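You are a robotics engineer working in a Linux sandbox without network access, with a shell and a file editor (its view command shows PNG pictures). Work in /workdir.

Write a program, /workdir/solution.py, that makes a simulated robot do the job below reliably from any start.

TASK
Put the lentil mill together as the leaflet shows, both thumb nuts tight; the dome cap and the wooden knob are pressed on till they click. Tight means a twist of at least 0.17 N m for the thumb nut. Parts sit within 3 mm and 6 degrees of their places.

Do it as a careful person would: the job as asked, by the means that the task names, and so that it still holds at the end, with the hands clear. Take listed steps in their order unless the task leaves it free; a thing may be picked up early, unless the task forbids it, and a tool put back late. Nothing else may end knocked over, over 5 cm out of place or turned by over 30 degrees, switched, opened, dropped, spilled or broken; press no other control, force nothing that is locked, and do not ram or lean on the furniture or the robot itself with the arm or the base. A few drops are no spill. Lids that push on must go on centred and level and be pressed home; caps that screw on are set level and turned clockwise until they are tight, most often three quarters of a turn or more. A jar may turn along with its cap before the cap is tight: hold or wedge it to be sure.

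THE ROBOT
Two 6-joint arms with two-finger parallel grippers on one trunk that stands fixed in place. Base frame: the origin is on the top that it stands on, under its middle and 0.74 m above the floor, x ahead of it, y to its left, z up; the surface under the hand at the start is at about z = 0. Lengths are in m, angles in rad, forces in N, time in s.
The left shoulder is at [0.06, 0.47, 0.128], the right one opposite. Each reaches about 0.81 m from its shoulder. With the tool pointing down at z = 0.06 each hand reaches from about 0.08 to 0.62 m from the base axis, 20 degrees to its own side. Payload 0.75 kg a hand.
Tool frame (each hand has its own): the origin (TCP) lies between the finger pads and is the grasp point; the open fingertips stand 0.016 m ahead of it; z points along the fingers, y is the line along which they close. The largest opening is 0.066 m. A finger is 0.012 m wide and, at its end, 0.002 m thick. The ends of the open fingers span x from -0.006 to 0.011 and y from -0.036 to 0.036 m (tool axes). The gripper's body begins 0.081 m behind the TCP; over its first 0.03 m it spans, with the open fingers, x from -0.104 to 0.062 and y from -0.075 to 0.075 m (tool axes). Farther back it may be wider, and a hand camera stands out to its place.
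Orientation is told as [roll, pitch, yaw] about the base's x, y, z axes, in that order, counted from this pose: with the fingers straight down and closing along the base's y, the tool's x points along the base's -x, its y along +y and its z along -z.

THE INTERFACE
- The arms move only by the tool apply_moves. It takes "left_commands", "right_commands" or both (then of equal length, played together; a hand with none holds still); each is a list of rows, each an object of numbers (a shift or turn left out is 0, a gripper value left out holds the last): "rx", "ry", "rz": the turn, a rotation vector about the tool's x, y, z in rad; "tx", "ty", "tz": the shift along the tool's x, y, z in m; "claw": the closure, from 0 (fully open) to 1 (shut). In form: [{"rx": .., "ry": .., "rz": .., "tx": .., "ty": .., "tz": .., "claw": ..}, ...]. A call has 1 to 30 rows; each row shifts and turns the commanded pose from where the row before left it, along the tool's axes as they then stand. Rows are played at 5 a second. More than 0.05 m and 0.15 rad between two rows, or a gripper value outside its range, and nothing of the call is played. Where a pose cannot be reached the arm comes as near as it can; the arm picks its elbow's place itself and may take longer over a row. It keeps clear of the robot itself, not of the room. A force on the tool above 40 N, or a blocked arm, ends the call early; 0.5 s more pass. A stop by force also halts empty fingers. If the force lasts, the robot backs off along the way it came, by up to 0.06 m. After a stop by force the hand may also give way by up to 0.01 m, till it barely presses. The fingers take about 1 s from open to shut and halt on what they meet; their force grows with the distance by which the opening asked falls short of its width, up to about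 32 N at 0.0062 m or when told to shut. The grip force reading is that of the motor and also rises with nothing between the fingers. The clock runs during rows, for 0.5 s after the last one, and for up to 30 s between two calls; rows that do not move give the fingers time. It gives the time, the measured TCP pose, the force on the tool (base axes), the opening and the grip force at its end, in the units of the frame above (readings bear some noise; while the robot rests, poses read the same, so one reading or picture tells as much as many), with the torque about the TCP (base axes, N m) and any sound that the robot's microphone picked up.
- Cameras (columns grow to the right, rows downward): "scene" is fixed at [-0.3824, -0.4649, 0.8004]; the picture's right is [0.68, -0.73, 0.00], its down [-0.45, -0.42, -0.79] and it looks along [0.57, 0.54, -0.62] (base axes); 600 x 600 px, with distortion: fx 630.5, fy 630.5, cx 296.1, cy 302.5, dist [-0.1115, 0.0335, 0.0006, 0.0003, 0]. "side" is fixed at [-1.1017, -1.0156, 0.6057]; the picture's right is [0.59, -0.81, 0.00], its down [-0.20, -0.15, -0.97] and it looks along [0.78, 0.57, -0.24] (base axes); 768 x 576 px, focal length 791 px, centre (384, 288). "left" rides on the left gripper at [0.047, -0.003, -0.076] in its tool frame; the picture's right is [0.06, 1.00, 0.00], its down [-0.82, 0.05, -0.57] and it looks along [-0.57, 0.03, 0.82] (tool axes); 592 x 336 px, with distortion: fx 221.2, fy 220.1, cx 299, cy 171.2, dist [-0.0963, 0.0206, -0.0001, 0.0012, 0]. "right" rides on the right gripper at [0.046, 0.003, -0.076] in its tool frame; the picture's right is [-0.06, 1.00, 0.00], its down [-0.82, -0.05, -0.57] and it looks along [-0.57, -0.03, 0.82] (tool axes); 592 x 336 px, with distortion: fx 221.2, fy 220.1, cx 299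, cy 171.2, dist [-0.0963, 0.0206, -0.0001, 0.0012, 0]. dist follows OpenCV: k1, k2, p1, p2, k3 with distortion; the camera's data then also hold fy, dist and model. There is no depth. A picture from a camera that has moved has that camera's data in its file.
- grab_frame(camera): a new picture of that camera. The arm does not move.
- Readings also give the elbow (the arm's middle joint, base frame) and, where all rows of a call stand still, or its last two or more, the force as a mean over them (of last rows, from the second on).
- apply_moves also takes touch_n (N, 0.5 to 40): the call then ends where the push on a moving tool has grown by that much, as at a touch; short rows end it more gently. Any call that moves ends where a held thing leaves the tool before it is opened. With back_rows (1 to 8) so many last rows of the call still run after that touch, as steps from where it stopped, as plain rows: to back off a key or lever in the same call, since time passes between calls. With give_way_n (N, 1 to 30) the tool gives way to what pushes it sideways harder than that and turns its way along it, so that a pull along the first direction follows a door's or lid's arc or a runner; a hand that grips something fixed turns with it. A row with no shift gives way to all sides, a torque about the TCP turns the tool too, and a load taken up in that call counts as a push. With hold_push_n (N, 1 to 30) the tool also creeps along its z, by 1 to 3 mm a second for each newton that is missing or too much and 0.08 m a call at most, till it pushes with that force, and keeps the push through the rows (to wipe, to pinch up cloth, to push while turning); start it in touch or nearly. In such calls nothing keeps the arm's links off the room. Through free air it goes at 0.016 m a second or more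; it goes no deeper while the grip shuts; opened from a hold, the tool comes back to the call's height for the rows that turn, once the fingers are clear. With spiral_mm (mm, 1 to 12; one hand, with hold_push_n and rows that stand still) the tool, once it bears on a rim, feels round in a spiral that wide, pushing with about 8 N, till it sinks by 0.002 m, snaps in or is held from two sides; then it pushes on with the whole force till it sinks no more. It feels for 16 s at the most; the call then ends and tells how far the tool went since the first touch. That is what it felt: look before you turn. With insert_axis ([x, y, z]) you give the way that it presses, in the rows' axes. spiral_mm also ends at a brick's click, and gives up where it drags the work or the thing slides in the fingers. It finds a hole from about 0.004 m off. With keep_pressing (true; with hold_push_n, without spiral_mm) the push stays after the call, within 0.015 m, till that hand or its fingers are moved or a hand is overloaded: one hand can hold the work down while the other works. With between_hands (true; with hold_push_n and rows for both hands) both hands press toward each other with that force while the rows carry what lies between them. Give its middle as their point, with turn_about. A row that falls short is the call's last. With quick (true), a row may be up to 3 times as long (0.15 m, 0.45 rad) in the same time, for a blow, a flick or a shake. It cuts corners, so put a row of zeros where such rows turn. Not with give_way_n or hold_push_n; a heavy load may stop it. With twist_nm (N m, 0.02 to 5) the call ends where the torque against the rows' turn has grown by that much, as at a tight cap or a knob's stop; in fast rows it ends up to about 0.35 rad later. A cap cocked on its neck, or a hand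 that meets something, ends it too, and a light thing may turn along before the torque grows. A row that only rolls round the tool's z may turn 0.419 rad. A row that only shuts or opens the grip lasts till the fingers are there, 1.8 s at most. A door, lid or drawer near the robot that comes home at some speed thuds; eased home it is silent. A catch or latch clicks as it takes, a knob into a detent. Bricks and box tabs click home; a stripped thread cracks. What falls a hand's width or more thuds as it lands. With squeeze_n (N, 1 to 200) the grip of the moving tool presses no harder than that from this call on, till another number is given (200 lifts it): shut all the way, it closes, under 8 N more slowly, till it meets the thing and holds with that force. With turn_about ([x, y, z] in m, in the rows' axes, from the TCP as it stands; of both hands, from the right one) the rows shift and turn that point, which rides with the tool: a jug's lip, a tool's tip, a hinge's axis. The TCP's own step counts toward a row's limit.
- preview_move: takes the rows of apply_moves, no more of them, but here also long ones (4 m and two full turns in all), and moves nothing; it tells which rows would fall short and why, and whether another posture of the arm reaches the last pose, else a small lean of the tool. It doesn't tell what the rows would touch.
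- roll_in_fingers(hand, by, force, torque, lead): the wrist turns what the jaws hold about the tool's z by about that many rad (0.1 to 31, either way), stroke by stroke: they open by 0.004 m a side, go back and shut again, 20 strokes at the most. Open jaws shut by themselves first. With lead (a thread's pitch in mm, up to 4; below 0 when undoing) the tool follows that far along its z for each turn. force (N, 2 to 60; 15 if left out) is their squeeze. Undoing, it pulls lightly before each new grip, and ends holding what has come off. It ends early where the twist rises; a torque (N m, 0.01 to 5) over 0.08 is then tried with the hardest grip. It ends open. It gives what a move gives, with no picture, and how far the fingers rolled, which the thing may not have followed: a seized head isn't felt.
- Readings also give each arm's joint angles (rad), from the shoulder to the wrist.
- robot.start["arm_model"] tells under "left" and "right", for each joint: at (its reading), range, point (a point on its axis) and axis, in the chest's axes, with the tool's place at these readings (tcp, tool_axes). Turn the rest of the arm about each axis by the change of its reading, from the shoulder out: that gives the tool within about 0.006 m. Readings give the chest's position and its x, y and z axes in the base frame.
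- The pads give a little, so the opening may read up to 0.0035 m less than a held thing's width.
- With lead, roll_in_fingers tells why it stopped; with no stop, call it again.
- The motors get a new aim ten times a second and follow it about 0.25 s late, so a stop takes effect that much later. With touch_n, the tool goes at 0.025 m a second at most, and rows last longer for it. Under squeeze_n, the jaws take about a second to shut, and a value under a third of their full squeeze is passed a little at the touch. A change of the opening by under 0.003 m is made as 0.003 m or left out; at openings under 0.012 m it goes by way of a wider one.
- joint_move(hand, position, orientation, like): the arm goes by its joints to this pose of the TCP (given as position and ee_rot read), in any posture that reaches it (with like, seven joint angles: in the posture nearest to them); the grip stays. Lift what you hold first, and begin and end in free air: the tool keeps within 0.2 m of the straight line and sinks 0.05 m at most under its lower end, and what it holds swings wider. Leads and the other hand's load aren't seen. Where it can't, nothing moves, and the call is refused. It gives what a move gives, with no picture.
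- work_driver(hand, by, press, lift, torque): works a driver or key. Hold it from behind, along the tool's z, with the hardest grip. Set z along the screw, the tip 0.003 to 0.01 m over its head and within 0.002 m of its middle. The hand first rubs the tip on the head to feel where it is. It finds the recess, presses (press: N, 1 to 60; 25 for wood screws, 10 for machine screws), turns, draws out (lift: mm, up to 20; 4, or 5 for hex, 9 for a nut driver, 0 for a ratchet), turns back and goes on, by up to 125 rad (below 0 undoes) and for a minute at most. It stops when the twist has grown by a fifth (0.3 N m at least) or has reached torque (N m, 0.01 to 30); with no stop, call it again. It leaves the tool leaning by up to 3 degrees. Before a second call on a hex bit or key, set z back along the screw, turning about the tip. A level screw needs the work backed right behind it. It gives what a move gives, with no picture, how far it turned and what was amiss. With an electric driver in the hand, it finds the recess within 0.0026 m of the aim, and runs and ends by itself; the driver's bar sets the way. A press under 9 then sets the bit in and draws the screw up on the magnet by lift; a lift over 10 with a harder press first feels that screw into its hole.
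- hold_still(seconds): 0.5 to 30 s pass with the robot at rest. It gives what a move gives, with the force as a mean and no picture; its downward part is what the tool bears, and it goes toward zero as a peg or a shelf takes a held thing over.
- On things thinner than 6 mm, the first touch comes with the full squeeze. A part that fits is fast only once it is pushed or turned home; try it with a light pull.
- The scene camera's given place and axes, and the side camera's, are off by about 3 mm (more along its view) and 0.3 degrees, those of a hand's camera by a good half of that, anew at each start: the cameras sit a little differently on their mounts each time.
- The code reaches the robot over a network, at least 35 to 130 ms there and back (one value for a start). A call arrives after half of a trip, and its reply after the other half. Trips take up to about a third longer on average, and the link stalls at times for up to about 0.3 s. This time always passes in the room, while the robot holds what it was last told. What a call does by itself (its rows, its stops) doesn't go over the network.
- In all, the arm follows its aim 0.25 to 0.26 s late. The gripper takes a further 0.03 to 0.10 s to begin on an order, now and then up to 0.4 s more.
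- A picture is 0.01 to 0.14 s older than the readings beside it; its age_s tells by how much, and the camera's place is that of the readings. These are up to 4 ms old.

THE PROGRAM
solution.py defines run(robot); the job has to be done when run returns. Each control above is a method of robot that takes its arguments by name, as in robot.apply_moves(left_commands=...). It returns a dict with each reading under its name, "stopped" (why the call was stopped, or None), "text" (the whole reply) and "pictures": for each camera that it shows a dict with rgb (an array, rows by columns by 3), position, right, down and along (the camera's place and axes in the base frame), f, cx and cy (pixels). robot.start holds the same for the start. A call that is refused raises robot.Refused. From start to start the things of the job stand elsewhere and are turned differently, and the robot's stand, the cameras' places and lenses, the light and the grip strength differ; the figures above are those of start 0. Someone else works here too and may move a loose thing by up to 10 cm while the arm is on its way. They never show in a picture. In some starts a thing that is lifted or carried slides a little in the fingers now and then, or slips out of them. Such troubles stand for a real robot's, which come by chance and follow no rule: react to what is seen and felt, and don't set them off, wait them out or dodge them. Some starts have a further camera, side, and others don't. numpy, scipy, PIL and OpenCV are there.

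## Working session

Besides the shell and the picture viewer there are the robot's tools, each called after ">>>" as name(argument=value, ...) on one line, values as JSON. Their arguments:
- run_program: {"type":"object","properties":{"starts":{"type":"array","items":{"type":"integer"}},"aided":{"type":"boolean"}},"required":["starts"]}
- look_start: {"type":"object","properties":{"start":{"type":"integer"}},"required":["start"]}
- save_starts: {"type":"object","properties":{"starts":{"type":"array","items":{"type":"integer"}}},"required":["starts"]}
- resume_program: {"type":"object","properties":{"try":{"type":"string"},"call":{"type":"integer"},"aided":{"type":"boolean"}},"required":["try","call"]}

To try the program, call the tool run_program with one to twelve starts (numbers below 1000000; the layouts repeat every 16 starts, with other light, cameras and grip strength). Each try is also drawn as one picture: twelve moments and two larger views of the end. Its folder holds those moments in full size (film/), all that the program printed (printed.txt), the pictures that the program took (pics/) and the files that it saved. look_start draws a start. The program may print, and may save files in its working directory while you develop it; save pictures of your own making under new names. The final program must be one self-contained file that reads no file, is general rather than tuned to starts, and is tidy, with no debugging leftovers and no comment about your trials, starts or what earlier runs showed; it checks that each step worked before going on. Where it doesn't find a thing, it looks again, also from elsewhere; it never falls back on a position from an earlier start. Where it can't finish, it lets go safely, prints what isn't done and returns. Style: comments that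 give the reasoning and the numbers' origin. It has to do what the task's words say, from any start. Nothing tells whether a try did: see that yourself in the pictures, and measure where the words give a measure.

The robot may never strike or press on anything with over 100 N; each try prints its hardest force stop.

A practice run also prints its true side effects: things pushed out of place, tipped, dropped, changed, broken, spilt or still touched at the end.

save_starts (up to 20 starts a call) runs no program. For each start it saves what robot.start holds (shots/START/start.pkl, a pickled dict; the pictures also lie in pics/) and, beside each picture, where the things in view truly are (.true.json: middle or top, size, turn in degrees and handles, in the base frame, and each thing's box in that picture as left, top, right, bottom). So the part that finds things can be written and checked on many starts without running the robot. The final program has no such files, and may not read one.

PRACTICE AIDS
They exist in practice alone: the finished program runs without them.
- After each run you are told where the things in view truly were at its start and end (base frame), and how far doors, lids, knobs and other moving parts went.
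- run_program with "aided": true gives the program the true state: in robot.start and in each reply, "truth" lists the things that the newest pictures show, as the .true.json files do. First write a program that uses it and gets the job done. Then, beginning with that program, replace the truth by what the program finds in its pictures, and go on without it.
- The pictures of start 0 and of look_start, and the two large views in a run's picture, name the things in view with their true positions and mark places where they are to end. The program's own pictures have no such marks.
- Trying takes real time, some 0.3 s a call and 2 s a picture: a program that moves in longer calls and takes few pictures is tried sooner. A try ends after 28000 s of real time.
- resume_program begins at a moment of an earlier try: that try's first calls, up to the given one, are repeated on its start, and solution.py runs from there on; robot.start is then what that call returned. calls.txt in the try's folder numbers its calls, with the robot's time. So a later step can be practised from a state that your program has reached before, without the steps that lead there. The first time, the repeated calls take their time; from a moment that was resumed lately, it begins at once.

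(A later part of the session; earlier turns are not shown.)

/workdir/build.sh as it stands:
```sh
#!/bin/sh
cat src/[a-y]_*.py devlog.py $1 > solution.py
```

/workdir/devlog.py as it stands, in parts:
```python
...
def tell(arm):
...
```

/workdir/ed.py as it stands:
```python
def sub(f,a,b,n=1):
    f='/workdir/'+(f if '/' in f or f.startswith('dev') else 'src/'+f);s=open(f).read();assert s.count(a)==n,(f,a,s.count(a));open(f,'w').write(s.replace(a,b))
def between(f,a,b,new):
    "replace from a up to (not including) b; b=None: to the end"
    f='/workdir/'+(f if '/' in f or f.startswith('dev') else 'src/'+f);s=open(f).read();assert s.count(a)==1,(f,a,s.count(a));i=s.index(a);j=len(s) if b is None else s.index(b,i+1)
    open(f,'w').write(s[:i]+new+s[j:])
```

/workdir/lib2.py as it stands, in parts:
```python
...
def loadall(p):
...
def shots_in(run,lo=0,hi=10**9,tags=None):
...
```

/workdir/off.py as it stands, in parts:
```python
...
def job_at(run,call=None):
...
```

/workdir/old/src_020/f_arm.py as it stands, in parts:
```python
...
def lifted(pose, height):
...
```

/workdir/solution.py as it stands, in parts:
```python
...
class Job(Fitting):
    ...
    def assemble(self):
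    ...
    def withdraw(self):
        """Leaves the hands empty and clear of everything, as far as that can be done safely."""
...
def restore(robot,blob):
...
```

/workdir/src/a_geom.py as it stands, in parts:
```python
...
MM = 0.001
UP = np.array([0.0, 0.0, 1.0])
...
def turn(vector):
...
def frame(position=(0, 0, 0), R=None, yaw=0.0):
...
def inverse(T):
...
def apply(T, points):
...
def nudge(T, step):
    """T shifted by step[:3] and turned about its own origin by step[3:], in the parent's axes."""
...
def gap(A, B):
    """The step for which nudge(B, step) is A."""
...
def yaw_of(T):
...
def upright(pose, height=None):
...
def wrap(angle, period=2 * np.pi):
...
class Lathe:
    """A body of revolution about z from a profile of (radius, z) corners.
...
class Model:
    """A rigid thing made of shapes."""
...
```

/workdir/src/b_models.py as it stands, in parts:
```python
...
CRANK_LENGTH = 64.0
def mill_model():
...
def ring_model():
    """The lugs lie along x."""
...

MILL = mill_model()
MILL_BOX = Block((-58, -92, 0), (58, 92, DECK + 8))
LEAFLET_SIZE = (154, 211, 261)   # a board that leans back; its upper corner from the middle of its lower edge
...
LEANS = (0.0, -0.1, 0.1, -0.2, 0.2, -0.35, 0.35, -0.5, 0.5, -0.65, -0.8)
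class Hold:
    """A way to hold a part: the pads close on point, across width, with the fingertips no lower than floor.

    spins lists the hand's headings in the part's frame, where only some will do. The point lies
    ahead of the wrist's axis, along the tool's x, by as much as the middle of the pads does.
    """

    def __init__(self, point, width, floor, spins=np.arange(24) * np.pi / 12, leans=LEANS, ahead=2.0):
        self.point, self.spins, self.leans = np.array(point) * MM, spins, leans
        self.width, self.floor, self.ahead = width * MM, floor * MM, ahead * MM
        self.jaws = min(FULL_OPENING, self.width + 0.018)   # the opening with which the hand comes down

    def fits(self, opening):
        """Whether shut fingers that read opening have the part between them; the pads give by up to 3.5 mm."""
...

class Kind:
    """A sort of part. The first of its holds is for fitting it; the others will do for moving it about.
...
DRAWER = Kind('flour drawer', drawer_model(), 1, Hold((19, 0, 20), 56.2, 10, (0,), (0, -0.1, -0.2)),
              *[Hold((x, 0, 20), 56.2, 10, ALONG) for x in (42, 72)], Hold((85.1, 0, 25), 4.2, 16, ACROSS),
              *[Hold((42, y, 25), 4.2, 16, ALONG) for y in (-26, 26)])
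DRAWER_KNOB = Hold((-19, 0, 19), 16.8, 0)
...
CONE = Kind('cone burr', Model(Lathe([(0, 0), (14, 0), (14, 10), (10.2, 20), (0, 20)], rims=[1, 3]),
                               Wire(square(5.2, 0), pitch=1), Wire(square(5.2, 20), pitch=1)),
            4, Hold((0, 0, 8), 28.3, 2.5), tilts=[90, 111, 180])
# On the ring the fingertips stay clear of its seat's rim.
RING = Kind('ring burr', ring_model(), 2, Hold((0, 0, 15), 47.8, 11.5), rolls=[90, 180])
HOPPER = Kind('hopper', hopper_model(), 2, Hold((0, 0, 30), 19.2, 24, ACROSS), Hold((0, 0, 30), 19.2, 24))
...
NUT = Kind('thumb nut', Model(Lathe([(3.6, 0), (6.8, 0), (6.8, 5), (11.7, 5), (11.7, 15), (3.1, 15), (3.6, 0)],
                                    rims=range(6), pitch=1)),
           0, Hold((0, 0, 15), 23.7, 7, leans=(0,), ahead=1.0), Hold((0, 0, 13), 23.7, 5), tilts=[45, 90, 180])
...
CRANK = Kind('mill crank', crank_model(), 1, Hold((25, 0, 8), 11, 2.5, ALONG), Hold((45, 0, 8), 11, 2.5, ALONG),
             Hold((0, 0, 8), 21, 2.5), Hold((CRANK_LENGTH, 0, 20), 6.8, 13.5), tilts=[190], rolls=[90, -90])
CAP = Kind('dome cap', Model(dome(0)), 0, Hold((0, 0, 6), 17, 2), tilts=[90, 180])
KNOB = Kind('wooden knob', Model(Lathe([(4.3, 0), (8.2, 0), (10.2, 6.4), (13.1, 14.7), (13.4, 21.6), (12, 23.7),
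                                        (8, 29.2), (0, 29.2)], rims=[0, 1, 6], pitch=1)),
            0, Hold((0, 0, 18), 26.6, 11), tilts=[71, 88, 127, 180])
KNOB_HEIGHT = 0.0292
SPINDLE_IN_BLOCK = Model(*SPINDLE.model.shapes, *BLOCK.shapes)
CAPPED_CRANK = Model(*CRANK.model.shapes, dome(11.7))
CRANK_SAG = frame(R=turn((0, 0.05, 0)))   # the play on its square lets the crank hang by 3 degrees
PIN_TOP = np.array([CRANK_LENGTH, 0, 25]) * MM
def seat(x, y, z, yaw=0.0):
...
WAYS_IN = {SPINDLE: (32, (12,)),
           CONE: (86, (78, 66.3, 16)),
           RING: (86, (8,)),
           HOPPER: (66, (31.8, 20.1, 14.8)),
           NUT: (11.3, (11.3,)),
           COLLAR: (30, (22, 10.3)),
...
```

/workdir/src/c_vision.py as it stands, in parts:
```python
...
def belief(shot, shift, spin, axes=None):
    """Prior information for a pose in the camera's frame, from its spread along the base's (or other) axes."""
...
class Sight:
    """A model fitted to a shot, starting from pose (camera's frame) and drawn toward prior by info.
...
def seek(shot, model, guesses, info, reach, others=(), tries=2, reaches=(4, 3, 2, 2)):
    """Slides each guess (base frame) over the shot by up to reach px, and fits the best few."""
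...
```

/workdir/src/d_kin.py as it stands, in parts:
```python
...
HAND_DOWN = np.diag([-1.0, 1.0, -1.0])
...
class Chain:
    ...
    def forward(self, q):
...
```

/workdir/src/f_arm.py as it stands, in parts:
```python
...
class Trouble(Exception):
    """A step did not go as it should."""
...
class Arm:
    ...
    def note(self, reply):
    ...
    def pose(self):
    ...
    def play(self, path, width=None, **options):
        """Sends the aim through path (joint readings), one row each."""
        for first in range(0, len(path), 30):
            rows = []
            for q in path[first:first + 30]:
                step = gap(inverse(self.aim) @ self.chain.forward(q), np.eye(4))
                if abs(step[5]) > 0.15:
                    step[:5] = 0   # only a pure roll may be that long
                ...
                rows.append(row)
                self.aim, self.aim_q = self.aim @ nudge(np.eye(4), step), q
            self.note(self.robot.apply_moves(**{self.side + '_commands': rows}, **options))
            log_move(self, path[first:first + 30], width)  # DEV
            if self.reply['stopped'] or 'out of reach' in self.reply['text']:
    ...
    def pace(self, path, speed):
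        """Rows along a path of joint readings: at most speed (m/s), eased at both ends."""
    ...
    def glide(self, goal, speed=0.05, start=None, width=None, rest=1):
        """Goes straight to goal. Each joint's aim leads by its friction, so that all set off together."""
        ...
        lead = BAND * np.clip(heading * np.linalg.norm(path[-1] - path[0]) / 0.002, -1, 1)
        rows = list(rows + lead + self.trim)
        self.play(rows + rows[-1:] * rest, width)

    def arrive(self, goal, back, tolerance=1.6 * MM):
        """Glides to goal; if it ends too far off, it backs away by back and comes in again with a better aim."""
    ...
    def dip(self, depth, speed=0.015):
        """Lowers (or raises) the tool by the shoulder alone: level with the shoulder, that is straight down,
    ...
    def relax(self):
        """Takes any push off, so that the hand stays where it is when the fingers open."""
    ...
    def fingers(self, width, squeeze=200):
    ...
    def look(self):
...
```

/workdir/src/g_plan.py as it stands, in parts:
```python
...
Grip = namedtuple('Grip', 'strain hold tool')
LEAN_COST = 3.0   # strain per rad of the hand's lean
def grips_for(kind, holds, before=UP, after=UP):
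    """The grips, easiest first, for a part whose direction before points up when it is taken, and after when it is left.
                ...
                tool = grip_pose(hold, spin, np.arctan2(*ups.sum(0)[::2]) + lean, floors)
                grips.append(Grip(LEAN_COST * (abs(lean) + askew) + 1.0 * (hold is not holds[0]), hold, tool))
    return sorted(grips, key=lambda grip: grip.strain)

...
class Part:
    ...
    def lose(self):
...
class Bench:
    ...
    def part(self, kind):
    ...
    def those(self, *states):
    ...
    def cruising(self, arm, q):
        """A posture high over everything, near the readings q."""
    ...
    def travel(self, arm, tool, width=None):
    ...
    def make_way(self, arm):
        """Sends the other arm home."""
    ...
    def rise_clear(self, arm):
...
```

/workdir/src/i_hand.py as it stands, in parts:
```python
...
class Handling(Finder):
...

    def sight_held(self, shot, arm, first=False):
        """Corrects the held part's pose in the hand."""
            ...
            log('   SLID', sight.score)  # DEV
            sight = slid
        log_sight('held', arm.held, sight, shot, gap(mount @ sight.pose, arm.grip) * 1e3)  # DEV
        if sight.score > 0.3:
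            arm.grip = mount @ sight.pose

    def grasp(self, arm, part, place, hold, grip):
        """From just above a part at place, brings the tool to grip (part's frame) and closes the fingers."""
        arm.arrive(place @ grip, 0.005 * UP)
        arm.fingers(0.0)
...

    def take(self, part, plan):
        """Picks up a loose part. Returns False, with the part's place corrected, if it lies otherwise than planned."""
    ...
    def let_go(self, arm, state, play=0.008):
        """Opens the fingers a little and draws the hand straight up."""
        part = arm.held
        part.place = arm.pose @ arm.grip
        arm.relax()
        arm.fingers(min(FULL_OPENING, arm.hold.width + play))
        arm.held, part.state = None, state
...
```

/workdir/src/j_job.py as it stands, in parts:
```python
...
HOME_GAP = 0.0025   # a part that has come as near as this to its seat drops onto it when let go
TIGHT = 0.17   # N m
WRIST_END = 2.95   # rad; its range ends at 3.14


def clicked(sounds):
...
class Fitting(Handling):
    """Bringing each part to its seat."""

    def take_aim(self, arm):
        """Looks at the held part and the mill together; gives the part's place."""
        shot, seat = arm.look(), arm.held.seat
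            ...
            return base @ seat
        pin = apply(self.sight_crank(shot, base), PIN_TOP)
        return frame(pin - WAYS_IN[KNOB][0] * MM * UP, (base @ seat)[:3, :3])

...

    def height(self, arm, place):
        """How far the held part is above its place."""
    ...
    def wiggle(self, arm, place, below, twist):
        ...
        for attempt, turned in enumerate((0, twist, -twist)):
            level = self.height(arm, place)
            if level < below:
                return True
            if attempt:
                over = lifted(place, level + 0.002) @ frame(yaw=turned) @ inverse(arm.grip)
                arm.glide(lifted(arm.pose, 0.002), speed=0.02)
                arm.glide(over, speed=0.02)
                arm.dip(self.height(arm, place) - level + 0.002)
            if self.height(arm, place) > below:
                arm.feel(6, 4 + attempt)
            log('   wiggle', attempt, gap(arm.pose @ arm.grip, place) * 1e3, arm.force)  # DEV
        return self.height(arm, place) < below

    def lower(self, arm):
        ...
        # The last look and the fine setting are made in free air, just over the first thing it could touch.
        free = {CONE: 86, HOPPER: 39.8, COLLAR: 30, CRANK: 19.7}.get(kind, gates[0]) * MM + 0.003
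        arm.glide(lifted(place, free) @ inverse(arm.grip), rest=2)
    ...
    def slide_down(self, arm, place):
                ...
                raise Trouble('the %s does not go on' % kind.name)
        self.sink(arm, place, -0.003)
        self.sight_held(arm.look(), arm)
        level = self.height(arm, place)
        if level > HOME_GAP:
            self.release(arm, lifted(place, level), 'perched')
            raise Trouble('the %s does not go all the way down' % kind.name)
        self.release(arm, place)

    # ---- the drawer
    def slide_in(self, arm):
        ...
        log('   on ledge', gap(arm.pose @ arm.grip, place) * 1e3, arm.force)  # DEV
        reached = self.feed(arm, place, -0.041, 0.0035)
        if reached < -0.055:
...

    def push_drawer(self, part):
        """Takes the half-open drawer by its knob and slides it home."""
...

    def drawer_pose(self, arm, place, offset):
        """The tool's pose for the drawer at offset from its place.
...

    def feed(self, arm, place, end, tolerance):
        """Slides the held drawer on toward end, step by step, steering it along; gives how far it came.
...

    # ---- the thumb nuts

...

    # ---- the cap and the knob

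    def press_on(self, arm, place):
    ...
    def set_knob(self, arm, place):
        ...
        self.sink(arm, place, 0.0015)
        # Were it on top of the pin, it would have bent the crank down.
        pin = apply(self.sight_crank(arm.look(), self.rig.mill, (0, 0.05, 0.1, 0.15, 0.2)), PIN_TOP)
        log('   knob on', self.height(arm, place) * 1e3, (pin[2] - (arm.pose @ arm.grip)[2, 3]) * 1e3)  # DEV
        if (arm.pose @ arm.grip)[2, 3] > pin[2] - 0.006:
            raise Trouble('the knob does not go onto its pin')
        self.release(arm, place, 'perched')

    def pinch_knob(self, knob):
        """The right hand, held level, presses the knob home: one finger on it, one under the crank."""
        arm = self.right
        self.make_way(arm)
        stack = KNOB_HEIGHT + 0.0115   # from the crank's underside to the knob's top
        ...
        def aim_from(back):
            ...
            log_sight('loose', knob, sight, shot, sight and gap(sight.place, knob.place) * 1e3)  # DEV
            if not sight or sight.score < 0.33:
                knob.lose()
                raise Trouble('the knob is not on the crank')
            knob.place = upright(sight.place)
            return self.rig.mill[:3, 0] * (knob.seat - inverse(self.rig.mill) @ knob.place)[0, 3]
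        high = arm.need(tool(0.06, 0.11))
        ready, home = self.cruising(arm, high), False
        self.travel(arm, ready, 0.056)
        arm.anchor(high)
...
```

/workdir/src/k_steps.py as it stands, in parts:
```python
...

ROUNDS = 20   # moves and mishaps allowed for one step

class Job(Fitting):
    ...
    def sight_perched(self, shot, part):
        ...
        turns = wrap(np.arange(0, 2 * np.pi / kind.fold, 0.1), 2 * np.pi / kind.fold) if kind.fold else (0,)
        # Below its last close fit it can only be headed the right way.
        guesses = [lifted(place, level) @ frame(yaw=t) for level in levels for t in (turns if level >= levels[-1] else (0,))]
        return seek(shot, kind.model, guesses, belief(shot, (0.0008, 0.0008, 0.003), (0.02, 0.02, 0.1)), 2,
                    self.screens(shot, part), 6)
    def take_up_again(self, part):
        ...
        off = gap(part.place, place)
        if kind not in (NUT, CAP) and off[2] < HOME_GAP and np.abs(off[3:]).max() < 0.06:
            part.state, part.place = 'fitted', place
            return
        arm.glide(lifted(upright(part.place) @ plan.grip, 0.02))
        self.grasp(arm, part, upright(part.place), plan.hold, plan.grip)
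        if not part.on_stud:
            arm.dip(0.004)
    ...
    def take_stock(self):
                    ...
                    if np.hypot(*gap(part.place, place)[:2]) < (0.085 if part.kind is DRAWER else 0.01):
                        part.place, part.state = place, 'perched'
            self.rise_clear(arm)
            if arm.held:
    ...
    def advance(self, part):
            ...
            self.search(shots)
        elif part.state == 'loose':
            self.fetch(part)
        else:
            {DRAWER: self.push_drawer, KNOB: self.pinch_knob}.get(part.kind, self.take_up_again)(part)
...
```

```bash
cd /workdir && cat > tmp/edit1.py <<'EOF'
from ed import *
# ---- arm
sub('f_arm.py','''            rows = []
            for q in path[first:first + 30]:
                step = gap(inverse(self.aim) @ self.chain.forward(q), np.eye(4))
''','''            rows, aim = [], self.aim
            for q in path[first:first + 30]:
                step = gap(inverse(aim) @ self.chain.forward(q), np.eye(4))
''')
sub('f_arm.py','''                self.aim, self.aim_q = self.aim @ nudge(np.eye(4), step), q
            self.note(self.robot.apply_moves(**{self.side + '_commands': rows}, **options))
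''','''                aim = aim @ nudge(np.eye(4), step)
            self.note(self.robot.apply_moves(**{self.side + '_commands': rows}, **options))
            self.aim, self.aim_q = aim, q
''')
sub('f_arm.py','''        rows = list(rows + lead + self.trim)
        self.play(''','''        rows = list(rows + lead + self.trim)
        if np.linalg.norm(gap(self.chain.forward(rows[0]), self.aim)[3:]) > 0.14:
            rows = list(self.pace([self.aim_q, rows[0]], speed)) + rows[1:]   # too long a turn for one row
        self.play(''')
# ---- models
sub('b_models.py','''MILL = mill_model()
''','''def knob_body(x, z):
    return Lathe([(4.3, 0), (8.2, 0), (10.2, 6.4), (13.1, 14.7), (13.4, 21.6), (12, 23.7), (8, 29.2), (0, 29.2)],
                 rims=[0, 1, 6], pitch=1, place=frame((x * MM, 0, z * MM)))


MILL = mill_model()
''')
between('b_models.py',"KNOB = Kind('wooden knob'","KNOB_HEIGHT","""KNOB = Kind('wooden knob', Model(knob_body(0, 0)), 0, Hold((0, 0, 18), 26.6, 11), tilts=[71, 88, 127, 180])
""")
sub('b_models.py','''CRANK_SAG =''','''KNOBBED_CRANK = Model(*CAPPED_CRANK.shapes, knob_body(CRANK_LENGTH, 13))
CRANK_SAG =''')
sub('b_models.py','''    spins lists the hand's headings in the part's frame, where only some will do. The point lies
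    ahead of the wrist's axis, along the tool's x, by as much as the middle of the pads does.
    """

    def __init__(self, point, width, floor, spins=np.arange(24) * np.pi / 12, leans=LEANS, ahead=2.0):
        self.point, self.spins, self.leans = np.array(point) * MM, spins, leans
''','''    spins lists the hand's headings in the part's frame, where only some will do; across is the strain
    of a heading along the part's y. The point lies ahead of the wrist's axis, along the tool's x, by as
    much as the middle of the pads does.
    """

    def __init__(self, point, width, floor, spins=np.arange(24) * np.pi / 12, leans=LEANS, ahead=2.0, across=0.0):
        self.point, self.spins, self.leans, self.across = np.array(point) * MM, spins, leans, across
''')
sub('b_models.py','''# On the ring the fingertips stay clear of its seat's rim.
RING = Kind('ring burr', ring_model(), 2, Hold((0, 0, 15), 47.8, 11.5), rolls=[90, 180])''','''# On the ring the fingertips stay clear of its seat's rim. Its lugs have 1 mm of play, best judged from along them.
RING = Kind('ring burr', ring_model(), 2, Hold((0, 0, 15), 47.8, 11.5, across=0.4), rolls=[90, 180])''')
sub('g_plan.py','''                grips.append(Grip(LEAN_COST * (abs(lean) + askew) + 1.0 * (hold is not holds[0]), hold, tool))
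''','''                strain = LEAN_COST * (abs(lean) + askew) + hold.across * abs(np.sin(spin)) + (hold is not holds[0])
                grips.append(Grip(strain, hold, tool))
''')
# ---- hand
sub('i_hand.py','''            sight = slid
        log_sight(''','''            sight = slid
        if arm.held.kind is RING:
            # It may have turned about its own axis, which only its lugs tell.
            turned = [sight.place @ frame(yaw=t) for t in (-0.21, -0.14, -0.07, 0.07, 0.14, 0.21)]
            turned = seek(shot, model, turned, belief(shot, *spread, mount[:3, :3]), 1, others, 6)
            log('   turned', sight.score, turned and turned.score)  # DEV
            sight = turned if turned and turned.score > sight.score + 0.02 else sight
        log_sight(''')
between('i_hand.py','''    def grasp(self''','''    def take(self''','''    def close_on(self, arm, part, place, hold, grip):
        """From just above a part at place, brings the tool to grip (part's frame) and closes the fingers."""
        arm.arrive(place @ grip, 0.005 * UP)
        arm.fingers(0.0)
        log('   opening', arm.opening * 1e3, hold.width * 1e3, arm.reply[arm.side + '_finger_force'])  # DEV
        if not hold.fits(arm.opening):
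            if part.state == 'loose':
                part.lose()
            arm.fingers(hold.jaws)
            raise Trouble('the fingers did not close on the %s' % part.kind.name)
        # The fingers have centred it; it still stands where it did, which tells its height and its lean.
        arm.held, arm.hold, arm.grip, part.state = part, hold, inverse(arm.pose) @ place, 'held'
        arm.grip[:3, 3] -= (0, apply(arm.grip, hold.point)[1], 0)

    def grasp(self, arm, *how):
        self.close_on(arm, *how)
        self.sight_held(arm.look(), arm, first=True)

''')
# ---- job
between('j_job.py','''        pin = apply(self.sight_crank(shot, base), PIN_TOP)
        return frame(''','''    def height(self''','''        if not self.sight_crank(shot, base) or abs(self.swing()) > 2 * CRANK_PLAY:
            self.crank_seen = False
            raise Trouble('the crank is not where the knob belongs')
        pin = apply(self.part(CRANK).place, PIN_TOP)
        return frame(pin - WAYS_IN[KNOB][0] * MM * UP, (base @ seat)[:3, :3])

''')
sub('j_job.py','''WRIST_END = 2.95   # rad; its range ends at 3.14
''','''WRIST_END = 2.95   # rad; its range ends at 3.14
CRANK_PLAY = 0.15   # rad; a crank that has swung by less is set right by the hand that presses its knob
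''')
sub('j_job.py',"CRANK: 19.7}.get(","CRANK: 19.7, RING: 10}.get(")
sub('j_job.py','''        self.sink(arm, place, -0.003)
        self.sight_held(arm.look(), arm)
        level = self.height(arm, place)
        if level > HOME_GAP:
            self.release(arm, lifted(place, level), 'perched')
            raise Trouble('the %s does not go all the way down' % kind.name)
        self.release(arm, place)
''','''        level = self.height(arm, place)
        if level > 0.001:
            self.sink(arm, place, -0.003)
        elif level < -0.002:
            arm.dip(level + 0.001)   # pushed past its seat, it has tilted in the fingers and would spring back
        self.sight_held(arm.look(), arm)
        off = gap(arm.pose @ arm.grip, place)
        if off[2] > HOME_GAP:
            if np.hypot(*off[3:5]) < JAMMED:
                self.release(arm, lifted(place, off[2]), 'perched')
            raise Trouble('the %s does not go all the way down' % kind.name)
        self.release(arm, place)
''')
sub('j_job.py','''TIGHT = 0.17''','''JAMMED = 0.08   # rad; a part that sticks at such a slant has to come off again
TIGHT = 0.17''')
sub('j_job.py','''        part = arm.held
        self.let_go(arm, state)
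        part.place = place
''','''        part = arm.held
        self.let_go(arm, state, 0.018 if part.kind is CRANK else 0.008)   # a touch would set the crank turning
        part.place = place
''')
sub('j_job.py',"self.feed(arm, place, -0.041, 0.0035)","self.feed(arm, place, -0.041, (0.0006, 0.0))")
between('j_job.py','''    def push_drawer(self''','''    def drawer_pose(self''','''    def sight_drawer(self, part, grip):
        """Looks at the drawer in its opening, from over its knob; gives how far it is from home (below 0)."""
        arm, place = self.left, self.rig.mill @ part.seat
        self.travel(arm, lifted(part.place @ grip, 0.035), DRAWER_KNOB.jaws)
        shot = arm.look()
        guesses = [part.place] + [place @ frame((x, 0, 0)) for x in np.arange(-0.08, 0.001, 0.01)]
        sight = seek(shot, DRAWER.model, guesses, belief(shot, (0.005, 0.001, 0.001), 0.01), 6,
                     self.screens(shot, part), 3)
        log_sight('loose', part, sight, shot)  # DEV
        if not sight or sight.score < 0.28:
            part.lose()
            raise Trouble('the drawer is not in its opening')
        out = (inverse(place) @ sight.place)[0, 3]
        part.place = place @ frame((out, 0, 0))
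        return out

    def push_drawer(self, part):
        """Takes the half-open drawer by its knob and slides it home."""
        arm, place = self.left, self.rig.mill @ part.seat
        grip = frame((-0.021, 0, 0.028), HAND_DOWN) @ frame((-DRAWER_KNOB.ahead, 0, 0))
        self.make_way(arm)
        self.sight_drawer(part, grip)
        arm.glide(lifted(part.place @ grip, 0.03), rest=0)
        self.close_on(arm, part, part.place, DRAWER_KNOB, grip)
        try:
            felt = self.feed(arm, place, 0.0, (0.0, 0.001))
        finally:
            out = (inverse(place) @ arm.pose @ arm.grip)[0, 3]
            arm.relax()
            arm.fingers(0.027)
            arm.held, part.state, part.place = None, 'perched', place @ frame((out, 0, 0))
            arm.glide(nudge(arm.pose, np.r_[-0.008 * place[:3, 0] + 0.07 * UP, 0, 0, 0]))
        seen = self.sight_drawer(part, grip)
        log('   home', felt * 1e3, seen * 1e3)  # DEV
        # Each measure is good to 2 mm; the last thing that can stop it is the plinth's edge, 9 mm short of home.
        if (felt + seen) / 2 < -0.0035:
            raise Trouble('the drawer does not go home')
        part.state, part.place = 'fitted', place

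''')
between('j_job.py','''    def feed(self''','''    # ---- the thumb nuts''','''    def feed(self, arm, place, end, lead):
        """Slides the held drawer on toward end, step by step, steering it along; gives how far it came.

        Its front is kept 1.2 mm high: else its back end would rise against the spindle's bearing, or its
        front plate meet the plinth. lead (y, z) makes up for the arm's straying as it sets off.
        """
        track = np.array([0, 0, 0.0012])
        steer, sideways = track + (0, *lead), [0.0018, -0.0018, 0.0032, -0.0032, 0.0]

        def where():
            return apply(inverse(place) @ arm.pose @ arm.grip, DRAWER.hold.point) - DRAWER.hold.point

        def slide(x):
            arm.glide(self.drawer_pose(arm, place, steer + (x, 0, 0)), speed=0.025,
                      start=self.drawer_pose(arm, place, steer + (where()[0], 0, 0)))

        while True:
            before = where()[0]
            last = end - before < 0.016
            slide(end + (0.007 if end == 0 else 0.003) if last else before + 0.013)
            at = where()
            log('   fed', at * 1e3, steer * 1e3, arm.force)  # DEV
            stuck, inside = last or at[0] - before < 0.005, at[0] > -0.085
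            if stuck and (at[0] > end - 0.004 or not sideways):
                return at[0]
            if inside:
                track[1:] = 0, max(track[2], 0.0012) + 0.0007 * stuck
            else:
                # It has met a side of the opening. Raised now, its back end would meet the top as well.
                track[1:] = sideways[0], min(track[2], at[2]) - 0.0003
            if stuck:
                slide(at[0] - 0.006)
                sideways.pop(0)
            steer[1:] += np.array([0.6 if inside else 0.9, 0.6]) * (track - at)[1:]
            steer = steer.clip(track - 0.003, track + 0.003)

''')
sub('j_job.py','''    # ---- the cap and the knob
''','''    # ---- the crank, which turns freely with the spindle

    def swing(self):
        """How far the crank is turned from its place."""
        crank = self.part(CRANK)
        return yaw_of(inverse(self.rig.mill @ crank.seat) @ crank.place)

    def sight_crank(self, shot, mill, model=CAPPED_CRANK, turns=np.arange(-np.pi, np.pi, 0.05), bends=(0.0,)):
        """Notes where the crank is, at one of turns and bent down by one of bends; gives the score, or 0."""
        crank = self.part(CRANK)
        guesses = [mill @ crank.seat @ frame(yaw=t) @ CRANK_SAG @ frame(R=turn((0, bend, 0)))
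                   for t in turns for bend in bends]
        # The spindle has a millimetre of play.
        sight = seek(shot, model, guesses, belief(shot, (0.001, 0.001, 0.0007), (0.01, 0.01, 0.1)), 3,
                     self.screens(shot, crank, self.part(CAP), self.part(KNOB)), 10)
        log_sight('crank', crank, sight, shot, sight and gap(sight.place, mill @ crank.seat @ CRANK_SAG) * 1e3)  # DEV
        if not sight or sight.score < 0.45:
            return 0.0
        crank.place = sight.place
        return sight.score

    def survey_crank(self):
        """Looks down on the crank, from one side after another, and at the knob if that has been set on it."""
        crank, knob = self.part(CRANK), self.part(KNOB)
        for yaw in (0.0, -1.5, -0.7, 0.7):
            shot = self.view(self.left, (self.rig.mill @ crank.seat)[:3, 3], yaw, 0.0, 0.16)
            if shot is None or not self.sight_crank(shot, self.rig.mill):
                continue
            self.crank_seen = True
            if knob.state == 'perched':
                bare, knobbed = (self.sight_crank(shot, self.rig.mill, model, [self.swing()])
                                 for model in (CAPPED_CRANK, KNOBBED_CRANK))
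                knob.place = upright(crank.place @ frame(np.array([CRANK_LENGTH, 0, 13]) * MM))
                if knobbed < bare:
                    knob.lose()
            return
        raise Trouble('the crank is not made out')

    def turn_crank(self):
        """Takes the crank by its bar and turns it back toward its place, by 1 rad at most."""
        arm, crank, swing = self.left, self.part(CRANK), self.swing()
        stops = [self.rig.mill @ crank.seat @ frame(yaw=swing - t) for t in np.linspace(0, np.clip(swing, -1, 1), 6)]
        planner = Planner(self, crank)
        plan = planner.carry(arm, stops[0], grips_for(CRANK, CRANK.holds[:1]), stops[-1:], planner.on_mill)
        if plan is NO_PLAN:
            raise Trouble('no grip suits the crank where it is')
        self.travel(arm, lifted(stops[0] @ plan.grip, headroom(CRANK, stops[0], plan.grip)), plan.hold.jaws)
        self.crank_seen = False
        try:
            arm.arrive(stops[0] @ plan.grip, 0.005 * UP)
            arm.fingers(0.0, squeeze=10)
            for start, stop in zip(stops, stops[1:]):
                arm.glide(stop @ plan.grip, speed=0.02, start=start @ plan.grip, rest=0)
            arm.relax()
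        finally:
            arm.fingers(plan.hold.jaws)
            self.rise_clear(arm)

    # ---- the cap and the knob
''')
between('j_job.py','''        # Were it on top of the pin''','''    def pinch_knob(self''','''        # Were it on top of the pin, it would have bent the crank down.
        seen = self.sight_crank(arm.look(), self.rig.mill, turns=self.swing() + np.linspace(-0.3, 0.3, 13),
                                bends=np.linspace(0, 0.2, 5))
        depth = apply(self.part(CRANK).place, PIN_TOP)[2] - (arm.pose @ arm.grip)[2, 3]
        log('   knob on', self.height(arm, place) * 1e3, depth * 1e3)  # DEV
        self.crank_seen = False
        if not seen or depth < 0.006:
            raise Trouble('the knob does not go onto its pin')
        self.release(arm, place, 'perched')

''')
sub('j_job.py','''            if not sight or sight.score < 0.33:
                knob.lose()
                raise Trouble('the knob is not on the crank')
''','''            if not sight or sight.score < 0.4:
                raise Trouble('the knob is not where it was')
''')
sub('j_job.py','''        ready, home = self.cruising(arm, high), False
''','''        ready, home, self.crank_seen = self.cruising(arm, high), False, False
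''')
sub('j_job.py','''    """Bringing each part to its seat."""
''','''    """Bringing each part to its seat."""

    crank_seen = True   # the crank has not been touched since its heading was last known
''')
# ---- steps
sub('k_steps.py','''        # Below its last close fit it can only be headed the right way.
        guesses = [lifted(place, level) @ frame(yaw=t) for level in levels for t in (turns if level >= levels[-1] else (0,))]
''','''        # Below its last close fit it can only be headed the right way, unless the spindle has turned with it.
        guesses = [lifted(place, level) @ frame(yaw=t) for level in levels
                   for t in (turns if level >= levels[-1] or kind in (CONE, CRANK) else (0,))]
''')
sub('k_steps.py','''        if kind not in (NUT, CAP) and off[2] < HOME_GAP and np.abs(off[3:]).max() < 0.06:
            part.state, part.place = 'fitted', place
            return
        arm.glide(lifted(upright(part.place) @ plan.grip, 0.02))
        self.grasp(arm, part, upright(part.place), plan.hold, plan.grip)
''','''        if kind not in (NUT, CAP) and off[2] < HOME_GAP and np.hypot(*off[3:5]) < JAMMED:
            part.state, part.place = 'fitted', place @ frame(yaw=off[5] * (kind is CRANK))
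            return
        arm.glide(lifted(upright(part.place) @ plan.grip, 0.02))
        self.grasp(arm, part, upright(part.place), plan.hold, plan.grip)
        if np.hypot(*gap(arm.pose @ arm.grip, place)[3:5]) > JAMMED and not part.on_stud:
            raise Trouble('the %s is askew' % kind.name)
''')
sub('k_steps.py','''        elif part.state == 'loose':
            self.fetch(part)
''','''        elif part.kind is KNOB and not self.crank_seen:
            self.survey_crank()
        elif part.kind is KNOB and abs(self.swing()) > CRANK_PLAY:
            self.turn_crank()
        elif part.state == 'loose':
            self.fetch(part)
''')
sub('k_steps.py','ROUNDS = 20 ','ROUNDS = 24 ')
sub('k_steps.py','''                        part.place, part.state = place, 'perched'
''','''                        part.place, part.state, self.crank_seen = place, 'perched', False
''')
EOF
python3 tmp/edit1.py 2>&1 || (export PYTHONPATH=/workdir; python3 tmp/edit1.py)
cat > tmp/t1.py <<'EOF'
import sys;sys.path.insert(0,'/workdir')
from off import *
def log(*a): print(*[round(x,3) if isinstance(x,float) else x for x in a])
def log_sight(tag,part,s,shot,extra=''): print('   #',shot.number,tag,s and (round(s.score,2),s.count),extra)
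import time
for run,call,nums in(('023_start47',610,(101,106,117,123,129,137)),('023_start43',None,(106,107))):
    job=job_at(run,call);S=shots_in(run,min(nums),max(nums))
    if call is None: job.part(KNOB).state='held';job.left.held=None
    for n in nums:
        t=time.time();job.left.q=S[n].q;job.sight_crank(S[n],job.rig.mill);print(time.time()-t)
EOF
OPENBLAS_NUM_THREADS=1 python3 tmp/t1.py
```

```text
Traceback (most recent call last):
  File "/workdir/tmp/t1.py", line 10, in <module>
    t=time.time();job.left.q=S[n].q;job.sight_crank(S[n],job.rig.mill);print(time.time()-t)
                                    ~~~~~~~~~~~~~~~^^^^^^^^^^^^^^^^^^^
  File "<string>", line 2357, in sight_crank
NameError: name 'log_sight' is not defined
```

```bash
cd /workdir && python3 - <<'EOF'
s=open('tmp/t1.py').read()
s=s.replace("import time\n","import time,lib2;lib2.log_sight=log_sight;lib2.log=log\n",1)
open('tmp/t1.py','w').write(s)
EOF
OPENBLAS_NUM_THREADS=1 python3 tmp/t1.py; grep -c "def survey_crank" src/j_job.py
```

```text
   # 101 crank (0.67, 243) [  1.267  -0.26    0.361  -1.543   2.65  456.767]
1.0558438301086426
   # 106 crank (0.65, 235) [  1.167  -0.608   0.354  -3.302   0.764 456.753]
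1.0258288383483887
   # 117 crank (0.59, 180) [  0.939  -0.249   0.494  -3.277  -3.75  457.574]
0.9074573516845703
   # 123 crank (0.5, 279) [  1.226  -0.215   0.525  -2.277   3.066 450.799]
1.2269115447998047
   # 129 crank (0.54, 310) [  1.448  -0.075  -0.242  -5.787   6.471 457.387]
1.4050328731536865
   # 137 crank (0.5, 272) [  1.006  -1.027   0.299  -0.678   8.36  544.201]
1.2306621074676514
   # 106 crank (0.63, 217) [ 1.235 -0.429  0.247  0.212  3.863 36.155]
0.97104811668396
   # 107 crank (0.51, 212) [ 1.066 -0.444  0.497 -0.811  5.167 36.202]
0.9336428642272949
1
```

```bash
cd /workdir && export PYTHONPATH=/workdir OPENBLAS_NUM_THREADS=1 && python3 - <<'EOF'
from ed import *
sub('j_job.py',"self.screens(shot, crank, self.part(CAP), self.part(KNOB)), 10)","self.screens(shot, crank, self.part(CAP), *self.those('perched')), 10)")
EOF
cat > tmp/t2.py <<'EOF'
from off import *
import lib2,glob
L=[]
def log(*a):
    if a[0].strip()=='turned': L.append(a[1:])
def log_sight(tag,part,s,shot,extra=''):
    t=[x for x in shot.truth if x['name']==part.kind.name][0]
    print(shot.number,np.round(L[-1],2),'err %.1f'%np.degrees(wrap(yaw_of(s.place)-np.radians(t['yaw']+90),np.pi)),end=' | ')
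lib2.log_sight=log_sight;lib2.log=log
for d in sorted(glob.glob('runs/023_start*')):
    run=d[5:];D=[x for x in loadall(d+'/states.pkl') if x['tag']=='ring burr held'];job=job_at(run,D[0]['call'])
    SG=[x for x in loadall(d+'/sights.pkl') if x[1]=='held' and x[2]=='ring burr'];aims=[x[0] for x in loadall(d+'/sights.pkl') if x[1]=='aim' and x[2]=='ring burr'][:2]
    S=shots_in(run,aims[0],aims[1]+1);print(run,end=' ')
    for n in aims+[aims[1]+1]:
        job.left.q=S[n].q;job.sight_held(S[n],job.left)
    print()
EOF
python3 tmp/t2.py
```

```text
Traceback (most recent call last):
  File "/workdir/tmp/t2.py", line 1, in <module>
    from off import *
  File "/workdir/off.py", line 1, in <module>
    from lib2 import *
  File "/workdir/lib2.py", line 1, in <module>
    import pickle,sys,numpy as np,glob,cv2;cv2.setNumThreads(1)
    ^^^^^^^^^^^^^^^^^^^^^^^^^^^^^^^^^^^^^^
ModuleNotFoundError: No module named 'cv2'
```

```bash
cd /workdir && export PYTHONPATH=/workdir:$PYTHONPATH OPENBLAS_NUM_THREADS=1; python3 tmp/t2.py
```

```text
023_start43 58 [0.61 0.61] err -1.0 | 59 [0.57 0.55] err -1.0 | 60 [0.64 0.65] err 0.3 | 
023_start44 66 [0.64 0.63] err -0.5 | 67 [0.56 0.57] err -0.5 | 68 [0.52 0.52] err 1.4 | 
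023_start45 56 [0.48 0.54] err 2.8 | 57 [0.56 0.62] err -0.6 | 58 [0.64 0.65] err -0.2 | 
023_start46 54 [0.56 0.54] err 0.7 | 55 [0.69 0.65] err -0.5 | 56 [0.66 0.61] err -0.2 | 
023_start47 50 [0.66 0.57] err -0.4 | 51 [0.62 0.56] err -0.3 | 52 [0.78 0.78] err -0.2 | 
023_start48 58 [0.7  0.67] err -0.3 | 59 [0.61 0.61] err -0.1 | 60 [0.59 0.63] err -0.9 | 
023_start50 52 [0.69 0.68] err -0.6 | 53 [0.54 0.55] err 0.8 | 54 [0.49 0.53] err 13.7 | 
023_start51 64 [0.5  0.46] err 0.4 | 65 [0.59 0.56] err -0.1 | 66 [0.53 0.52] err -0.3 | 
023_start52 49 [0.57 0.61] err 0.4 | 50 [0.69 0.68] err -0.4 | 51 [0.63 0.6 ] err 0.4 | 
023_start53 50 [0.61 0.73] err -0.1 | 51 [0.44 0.41] err 0.7 | 52 [0.45 0.49] err 4.2 | 
023_start54 60 [0.69 0.67] err 0.4 | 61 [0.49 0.47] err -0.1 | 62 [0.42 0.39] err 0.9 | 
023_start55 53 [0.54 0.52] err -0.3 | 54 [0.69 0.64] err -0.5 | 55 [0.67 0.63] err -0.2 | 
```

```bash
cd /workdir && export PYTHONPATH=/workdir:$PYTHONPATH OPENBLAS_NUM_THREADS=1 && python3 - <<'EOF'
from ed import *
between('i_hand.py',"        if arm.held.kind is RING:","        log_sight('held'",'''        if arm.held.kind is RING:
            sight.pose = self.sight_lugs(shot, sight.pose, others)
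''')
sub('i_hand.py','''    def sight_held(self''','''    def sight_lugs(self, shot, pose, others):
        """The ring may have turned about its own axis in the fingers, which only its lugs tell."""
        others, info = others + [(RING_BODY, pose)], belief(shot, 0.0002, (0.002, 0.002, 0.03), pose[:3, :3].T)
        sights = [Sight(shot, RING_LUGS, pose @ frame(yaw=t), info, others=others, reaches=(2, 2))
                  for t in (0, -0.05, 0.05, -0.1, 0.1, -0.15, 0.15, -0.2, 0.2)]
        best = max(sights, key=lambda sight: sight.score)
        log('   turned', sights[0].score, best.score, best.count)  # DEV
        return best.pose if best.score > max(0.4, sights[0].score + 0.15) else pose

    def sight_held(self''')
sub('b_models.py','''SPINDLE_IN_BLOCK =''','''RING_BODY, RING_LUGS = Model(RING.model.shapes[0]), Model(*RING.model.shapes[1:])
SPINDLE_IN_BLOCK =''')
EOF
python3 tmp/t2.py
```

```text
023_start43 58 [ 0.59  0.59 44.  ] err -1.0 | 59 [ 0.52  0.52 45.  ] err -1.0 | 60 [ 0.48  0.48 27.  ] err 0.3 | 
023_start44 66 [ 0.69  0.69 24.  ] err -0.5 | 67 [ 0.14  0.14 24.  ] err -0.5 | 68 [ 0.18  0.18 14.  ] err 1.4 | 
023_start45 56 [ 0.7  0.7 32. ] err 0.1 | 57 [ 0.59  0.59 32.  ] err -0.6 | 58 [ 0.76  0.76 32.  ] err -0.2 | 
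023_start46 54 [ 0.64  0.64 32.  ] err 0.7 | 55 [ 0.79  0.79 32.  ] err -0.5 | 56 [ 0.85  0.85 32.  ] err -0.2 | 
023_start47 50 [ 0.75  0.75 49.  ] err -0.4 | 51 [ 0.46  0.46 45.  ] err -0.3 | 52 [ 0.76  0.77 23.  ] err -0.2 | 
023_start48 58 [ 0.77  0.77 33.  ] err -0.3 | 59 [ 0.21  0.21 32.  ] err -0.1 | 60 [ 0.21  0.45 25.  ] err -0.7 | 
023_start50 52 [ 0.64  0.64 32.  ] err -0.6 | 53 [ 0.09  0.09 33.  ] err 0.8 | 54 [ 0.09  0.09 25.  ] err 0.4 | 
023_start51 64 [ 0.55  0.55 32.  ] err 0.4 | 65 [ 0.49  0.49 32.  ] err -0.1 | 66 [ 0.64  0.64 32.  ] err -0.3 | 
023_start52 49 [ 0.36  0.46 44.  ] err -3.6 | 50 [ 0.4   0.63 44.  ] err -0.5 | 51 [ 0.65  0.65 44.  ] err 0.4 | 
023_start53 50 [ 0.27  0.93 40.  ] err -0.1 | 51 [ 0.4  0.4 42. ] err 0.7 | 52 [ 0.1   0.31 40.  ] err -2.1 | 
023_start54 60 [ 0.7  0.7 27. ] err 0.4 | 61 [ 0.62  0.62 27.  ] err -0.1 | 62 [ 0.73  0.73 20.  ] err 0.9 | 
023_start55 53 [ 0.6  0.6 26. ] err -0.3 | 54 [ 0.77  0.77 26.  ] err -0.5 | 55 [ 0.82  0.82 26.  ] err -0.2 | 
```

```bash
cd /workdir && cat embed.py; cat > tail1.py <<'EOF'
def run(robot):
    job,kw=restore(robot,BLOB)
    try: job.assemble()
    except Trouble as t: print('giving up',t)
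    job.withdraw()
    print([p.state for p in job.parts])
EOF
python3 embed.py 023_start47 610 tail1.py && tail -5 solution.py | cut -c1-100; head -5 runs/023_start47/calls.txt; cat e9.py | head -40
```

```text
# embed.py RUN CALL tail.py -> solution.py that resumes from that checkpoint
import sys,pickle,zlib,base64,os
f=open(f'runs/{sys.argv[1]}/states.pkl','rb')
while 1:
    d=pickle.load(f)
    if d['call']==int(sys.argv[2]): break
os.system('./build.sh '+sys.argv[3])
open('solution.py','a').write('\nBLOB=%r\n'%base64.b64encode(zlib.compress(pickle.dumps(d))))
    except Trouble as t: print('giving up',t)
    job.withdraw()
    print([p.state for p in job.parts])

BLOB=b'eJzs1nt0XVWdAOA0bWrLW6diB2FWYcZOLG0nSds0LeCJBD1AKIOVOoDW9Da5yU2b5oabG/uQQlFrW7nKQE9FEIYBFVpls
1 1.2 s joint_move
2 3.5 s joint_move
3 3.6 s grab_frame
4 8.8 s joint_move
5 12.6 s apply_moves

_run=run
def run(robot):
    T={t['name']:t for t in robot.start['truth']}
    key=tuple(np.round(T['spindle']['centre'][:2],2)) if 'spindle' in T else None
    if key not in DROPS: return _run(robot)
    robot=Counted(robot);job=Job(robot);job.prepare();job.search(job.first_shots)
    rng=np.random.default_rng(int(abs(robot.start['left_position'][1])*1e5));dropped=[]
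    def truth_of(part):
        r=robot.grab_frame(camera='scene');return [t for t in r['truth'] if t['name']==part.kind.name]
    for part in [job.parts[i] for i in (9,7,5,6,10,2,3,8,4,0,1)]:
        try:
            plan=job.plan(part,part.place)
            if plan is NO_PLAN and part.kind is not SPINDLE: plan=job.plan_shift(part)
            if plan is NO_PLAN or not job.take(part,plan): log('skip',part.kind.name);continue
            arm=plan.arm;h=rng.choice([0.03,0.05,0.08,0.12]);spot=job.spots(part)[rng.integers(3)]
            job.rise_clear(arm);clutter=job.clutter();grip=inverse(arm.grip)
            goal=min(spot,key=lambda p:job.strain(arm,lifted(p,h)@grip,0.03,clutter,0))
            job.travel(arm,lifted(goal,h)@grip)
            q=arm.aim_q.copy();q[0]+=rng.uniform(-0.12,0.12);arm.held=None
            try: arm.play(list(np.linspace(arm.aim_q,q,5)[1:])+[q]*3,FULL_OPENING)
            except Trouble as e: log('stop',e)
            arm.glide(lifted(arm.pose,0.06),width=FULL_OPENING)
            part.place=goal;part.state='missing';job.travel(arm,arm.home)
            log('DROP',part.kind.name,h,goal[:2,3]*1e3,truth_of(part));dropped.append(part)
            ts=[t for t in truth_of(part)]
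            if ts:
                t=min(ts,key=lambda t:np.linalg.norm(np.array(t['centre'][:2])-goal[:2,3]));part.place=frame([*t['centre'][:2],0])@frame(-part.kind.middle);part.state='loose'
        except (Trouble,robot.Refused) as e:
            log('TROUBLE',part.kind.name,e)
            for a in job.arms:
                if a.held: a.fingers(FULL_OPENING);a.held=None
                job.rise_clear(a)
    for p in dropped: p.state='missing'
    for n,shot in zip(range(16),job.tour(lambda c:np.full(len(c),0.01)+np.exp(-(np.linalg.norm(c[:,:2]-(0.22,0.1),axis=1)/0.2)**2))): keep(shot,'droptour')
    seen={}
    for d in dropped:
        for t in TRUTH.get(d.kind.name,[])[::-1][:1 if d.kind is not NUT else 6]: seen[(t['name'],round(t['centre'][0],2),round(t['centre'][1],2))]=t
    for t in seen.values():
        shot=job.close_look(np.array(t['centre'])) if t['centre'][2]>0 else None
```

>>> resume_program(try="023_start47", call=610, aided=true)

```text
start 47: the program ran to its end; ended at 1284 s after 76 calls; force stops 0; side effects: none; picture: runs/024_start47/film.png
truly, at the start (base frame, m): flour drawer middle [0.21, 0.224, 0.019], turned 2.0 degrees; spindle middle [0.395, -0.07, 0.059], turned -86.0 degrees; cone burr middle [0.375, 0.238, 0.01], turned 65.0 degrees; ring burr middle [0.089, -0.069, 0.01], turned 1.0 degrees; hopper middle [0.273, 0.387, 0.018], turned -97.0 degrees; spacer collar middle [0.167, 0.073, 0.005], turned 146.0 degrees; mill crank middle [0.376, -0.219, 0.013], turned -143.0 degrees; thumb nut middle [0.44, 0.353, 0.008], turned -31.0 degrees; thumb nut middle [0.17, 0.135, 0.008], turned -49.0 degrees; dome cap middle [0.542, -0.194, 0.007], turned 44.0 degrees; wooden knob middle [0.309, -0.148,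 0.015], turned -154.0 degrees; spindle block middle [0.395, -0.07, 0.009], turned -86.0 degrees; mill leaflet middle [0.595, 0.098, 0.133], turned -87.0 degrees; red tape gun middle [0.364, -0.365, 0.029], turned 0.0 degrees
truly, at the end (base frame, m): flour drawer middle [0.325, 0.07, 0.027], turned -91.0 degrees; spindle middle [0.345, 0.07, 0.098], turned -89.0 degrees; cone burr middle [0.345, 0.07, 0.076], turned 89.0 degrees; ring burr middle [0.345, 0.07, 0.076], turned 90.0 degrees; hopper middle [0.345, 0.069, 0.104], turned -90.0 degrees; spacer collar middle [0.346, 0.069, 0.127], turned 93.0 degrees; mill crank middle [0.346, 0.038, 0.143], turned -89.0 degrees; thumb nut middle [0.345, 0.14, 0.098], turned -115.0 degrees; thumb nut middle [0.345, 0.0, 0.098], turned -110.0 degrees; dome cap middle [0.345, 0.069, 0.151], turned 165.0 degrees; wooden knob middle [0.346, 0.004, 0.155], turned -15.0 degrees; wheat box middle [0.382, -0.491, 0.02], turned -92.0 degrees; red tape gun middle [0.364, -0.365, 0.029], turned 0.0 degrees; mung bean box middle [0.308, -0.491, 0.02], turned -88.0 degrees; cress seed box middle [0.456, -0.491, 0.02], turned -94.0 degrees; red pepper tin middle [0.232, -0.491, 0.02], turned -90.0 degrees
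Mishap with the wooden knob: the crank is not where the knob belongs
['fitted', 'fitted', 'fitted', 'fitted', 'fitted', 'fitted', 'fitted', 'fitted', 'fitted', 'fitted', 'fitted']
```

```bash
cd /workdir && grep -v CHECK runs/024_start47/dev.txt | cut -c1-150
```

```text
STEP wooden knob held 1 0.0
   #1 held 0.66 115 [346.4   4.9 170.1] 90 [-1.   0.  -0.5  0.7 -5.5 -4.2] T[342, 7, 185] -61 1
   #1 aim 0.48 74 [ 0.8 -0.   0.  -0.1  0.8  0.7] 
   #1 crank 0.69 78 [    1.7    -0.8     0.4    -2.2     3.8 -1158.4] 
TROUBLE the crank is not where the knob belongs ['advance:2617', 'lower:2135', 'take_aim:2106']
ROUND wooden knob held 2 1156.8
   #2 held 0.68 116 [346.5   6.5 170.3] 90 [ 0.  -0.  -0.2  0.8 -6.5 -5.1] T[342, 8, 185] -61 0
   #3 held 0.69 115 [222.9 159.1  23.3] 90 [ 0.2  0.  -0.3  0.3 -6.1 -1.8] T[220, 161, 38] -60 0
   set down [ 0.3 -0.7  3.1 -6.7 -4.9 -1.8]
   #4 crank 0.59 259 [  1.   -0.3  -0.7  -1.5  -0.5 472.1] 
ROUND wooden knob loose 3 1176.5
   arrive [ 0.2 -0.7  3.4] [-4.5 -1.   2.2]
   arrive [0.3 0.1 0.4] [-0.1 -1.3  0.4]
ROUND wooden knob loose 4 1198.1
   #5 crank 0.6 355 [ 0.3 -0.7 -0.2 -0.5  1.3  7.1] 
ROUND wooden knob loose 5 1203.2
  plan wooden knob 0.622 [array([ -11.5, -104.9]), array([-11.5, -60.4])]
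   #6 loose 0.66 169 [219.8 160.7   0.5] 90  T[217, 162, 15] -60 0
   arrive [-0.3 -0.3  1.4] [-3.5  2.2 -8. ]
   opening 24.8 26.6 30.1
   #7 held 0.72 116 [219.  160.4   0.3] 88 [ 0.7 -0.7  0.1 -0.4 -2.4 44.5] T[216, 162, 15] -60 0
ROUND wooden knob held 6 1217.2
   #8 held 0.74 117 [346.6   5.8 168.9] 135 [-0.1 -0.   0.3  0.7 -4.3 -4.4] T[343, 7, 183] -13 1
   #8 aim 0.7 72 [ 0.7  0.   0.1 -0.2  0.5  0.6] 
   #8 crank 0.73 197 [-0.3 -0.9  0.2  1.9  2.6 11. ] 
   #9 held 0.78 117 [349.9   2.9 156.3] 135 [-0.  -0.   0.   0.7 -1.3 -5. ] T[346, 4, 171] -13 1
   #9 aim 0.7 68 [ 0.8  0.   0.2 -0.2  0.6  0.7] 
   #9 crank 0.72 175 [-0.2 -1.   0.2  1.5  1.7  9.8] 
   over [ 0.4 -0.  14.9  2.3  1.4  4.9]
   dipped [-0.1  0.5  5.1 15.2 10.3  5.8] [-2.   2.6  0.7] 
   sunk 1.5 [ 0.4 -0.3 -1.8  5.8  4.2  2.3] [  7.8 -14.6   4.6] 
   #10 crank 0.66 158 [ 0.9 -0.6  0.6 48.   2.1 11.9] 
   knob on -1.771 12.253
ROUND wooden knob perched 7 1234.3
   #11 crank 0.5 356 [ 0.3 -0.9 -0.2 -2.9 -0.7  1.3] 
   #11 crank 0.5 356 [ 0.3 -0.9 -0.2 -2.6 -0.7  1.4] 
   #11 crank 0.61 449 [ 0.1 -0.9  0.3 -1.8 -1.1  3.7] 
ROUND wooden knob perched 8 1239.0
   #12 mill 0.56 207 [-0.2 -0.4  0.6  2.   1.1  4. ] 
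   #12 loose 0.63 102 [349.5   2.9 141.4] -90 [ 1.1 -0.7 -1.5 20.4  0.6 -0. ] T[346, 3, 156] -15 3
   #13 mill 0.54 178 [-0.3  0.4  0.1  0.3  1.2  1.5] 
   #13 loose 0.65 105 [348.9   2.9 141.5] -90 [-0.6  0.1  0.1 20.1  5.4  0. ] T[346, 3, 156] -15 3
   arrive [-0.6 -0.2  3.9] [ 7.7 -7.3  1.6]
   arrive [ 0.7 -0.   0.5] [-0.1  3.3 -4.9]
   pinched 39.6 [-0.7  0.  -0. ]  snap
   #14 mill 0.55 185 [-0.3  0.4 -0.2  0.7  0.8  2.2] 
   #14 loose 0.75 106 [349.    3.8 140.3] -90 [ 0.1  0.9 -1.2 16.4  5.1  0. ] T[346, 4, 155] -15 3
```

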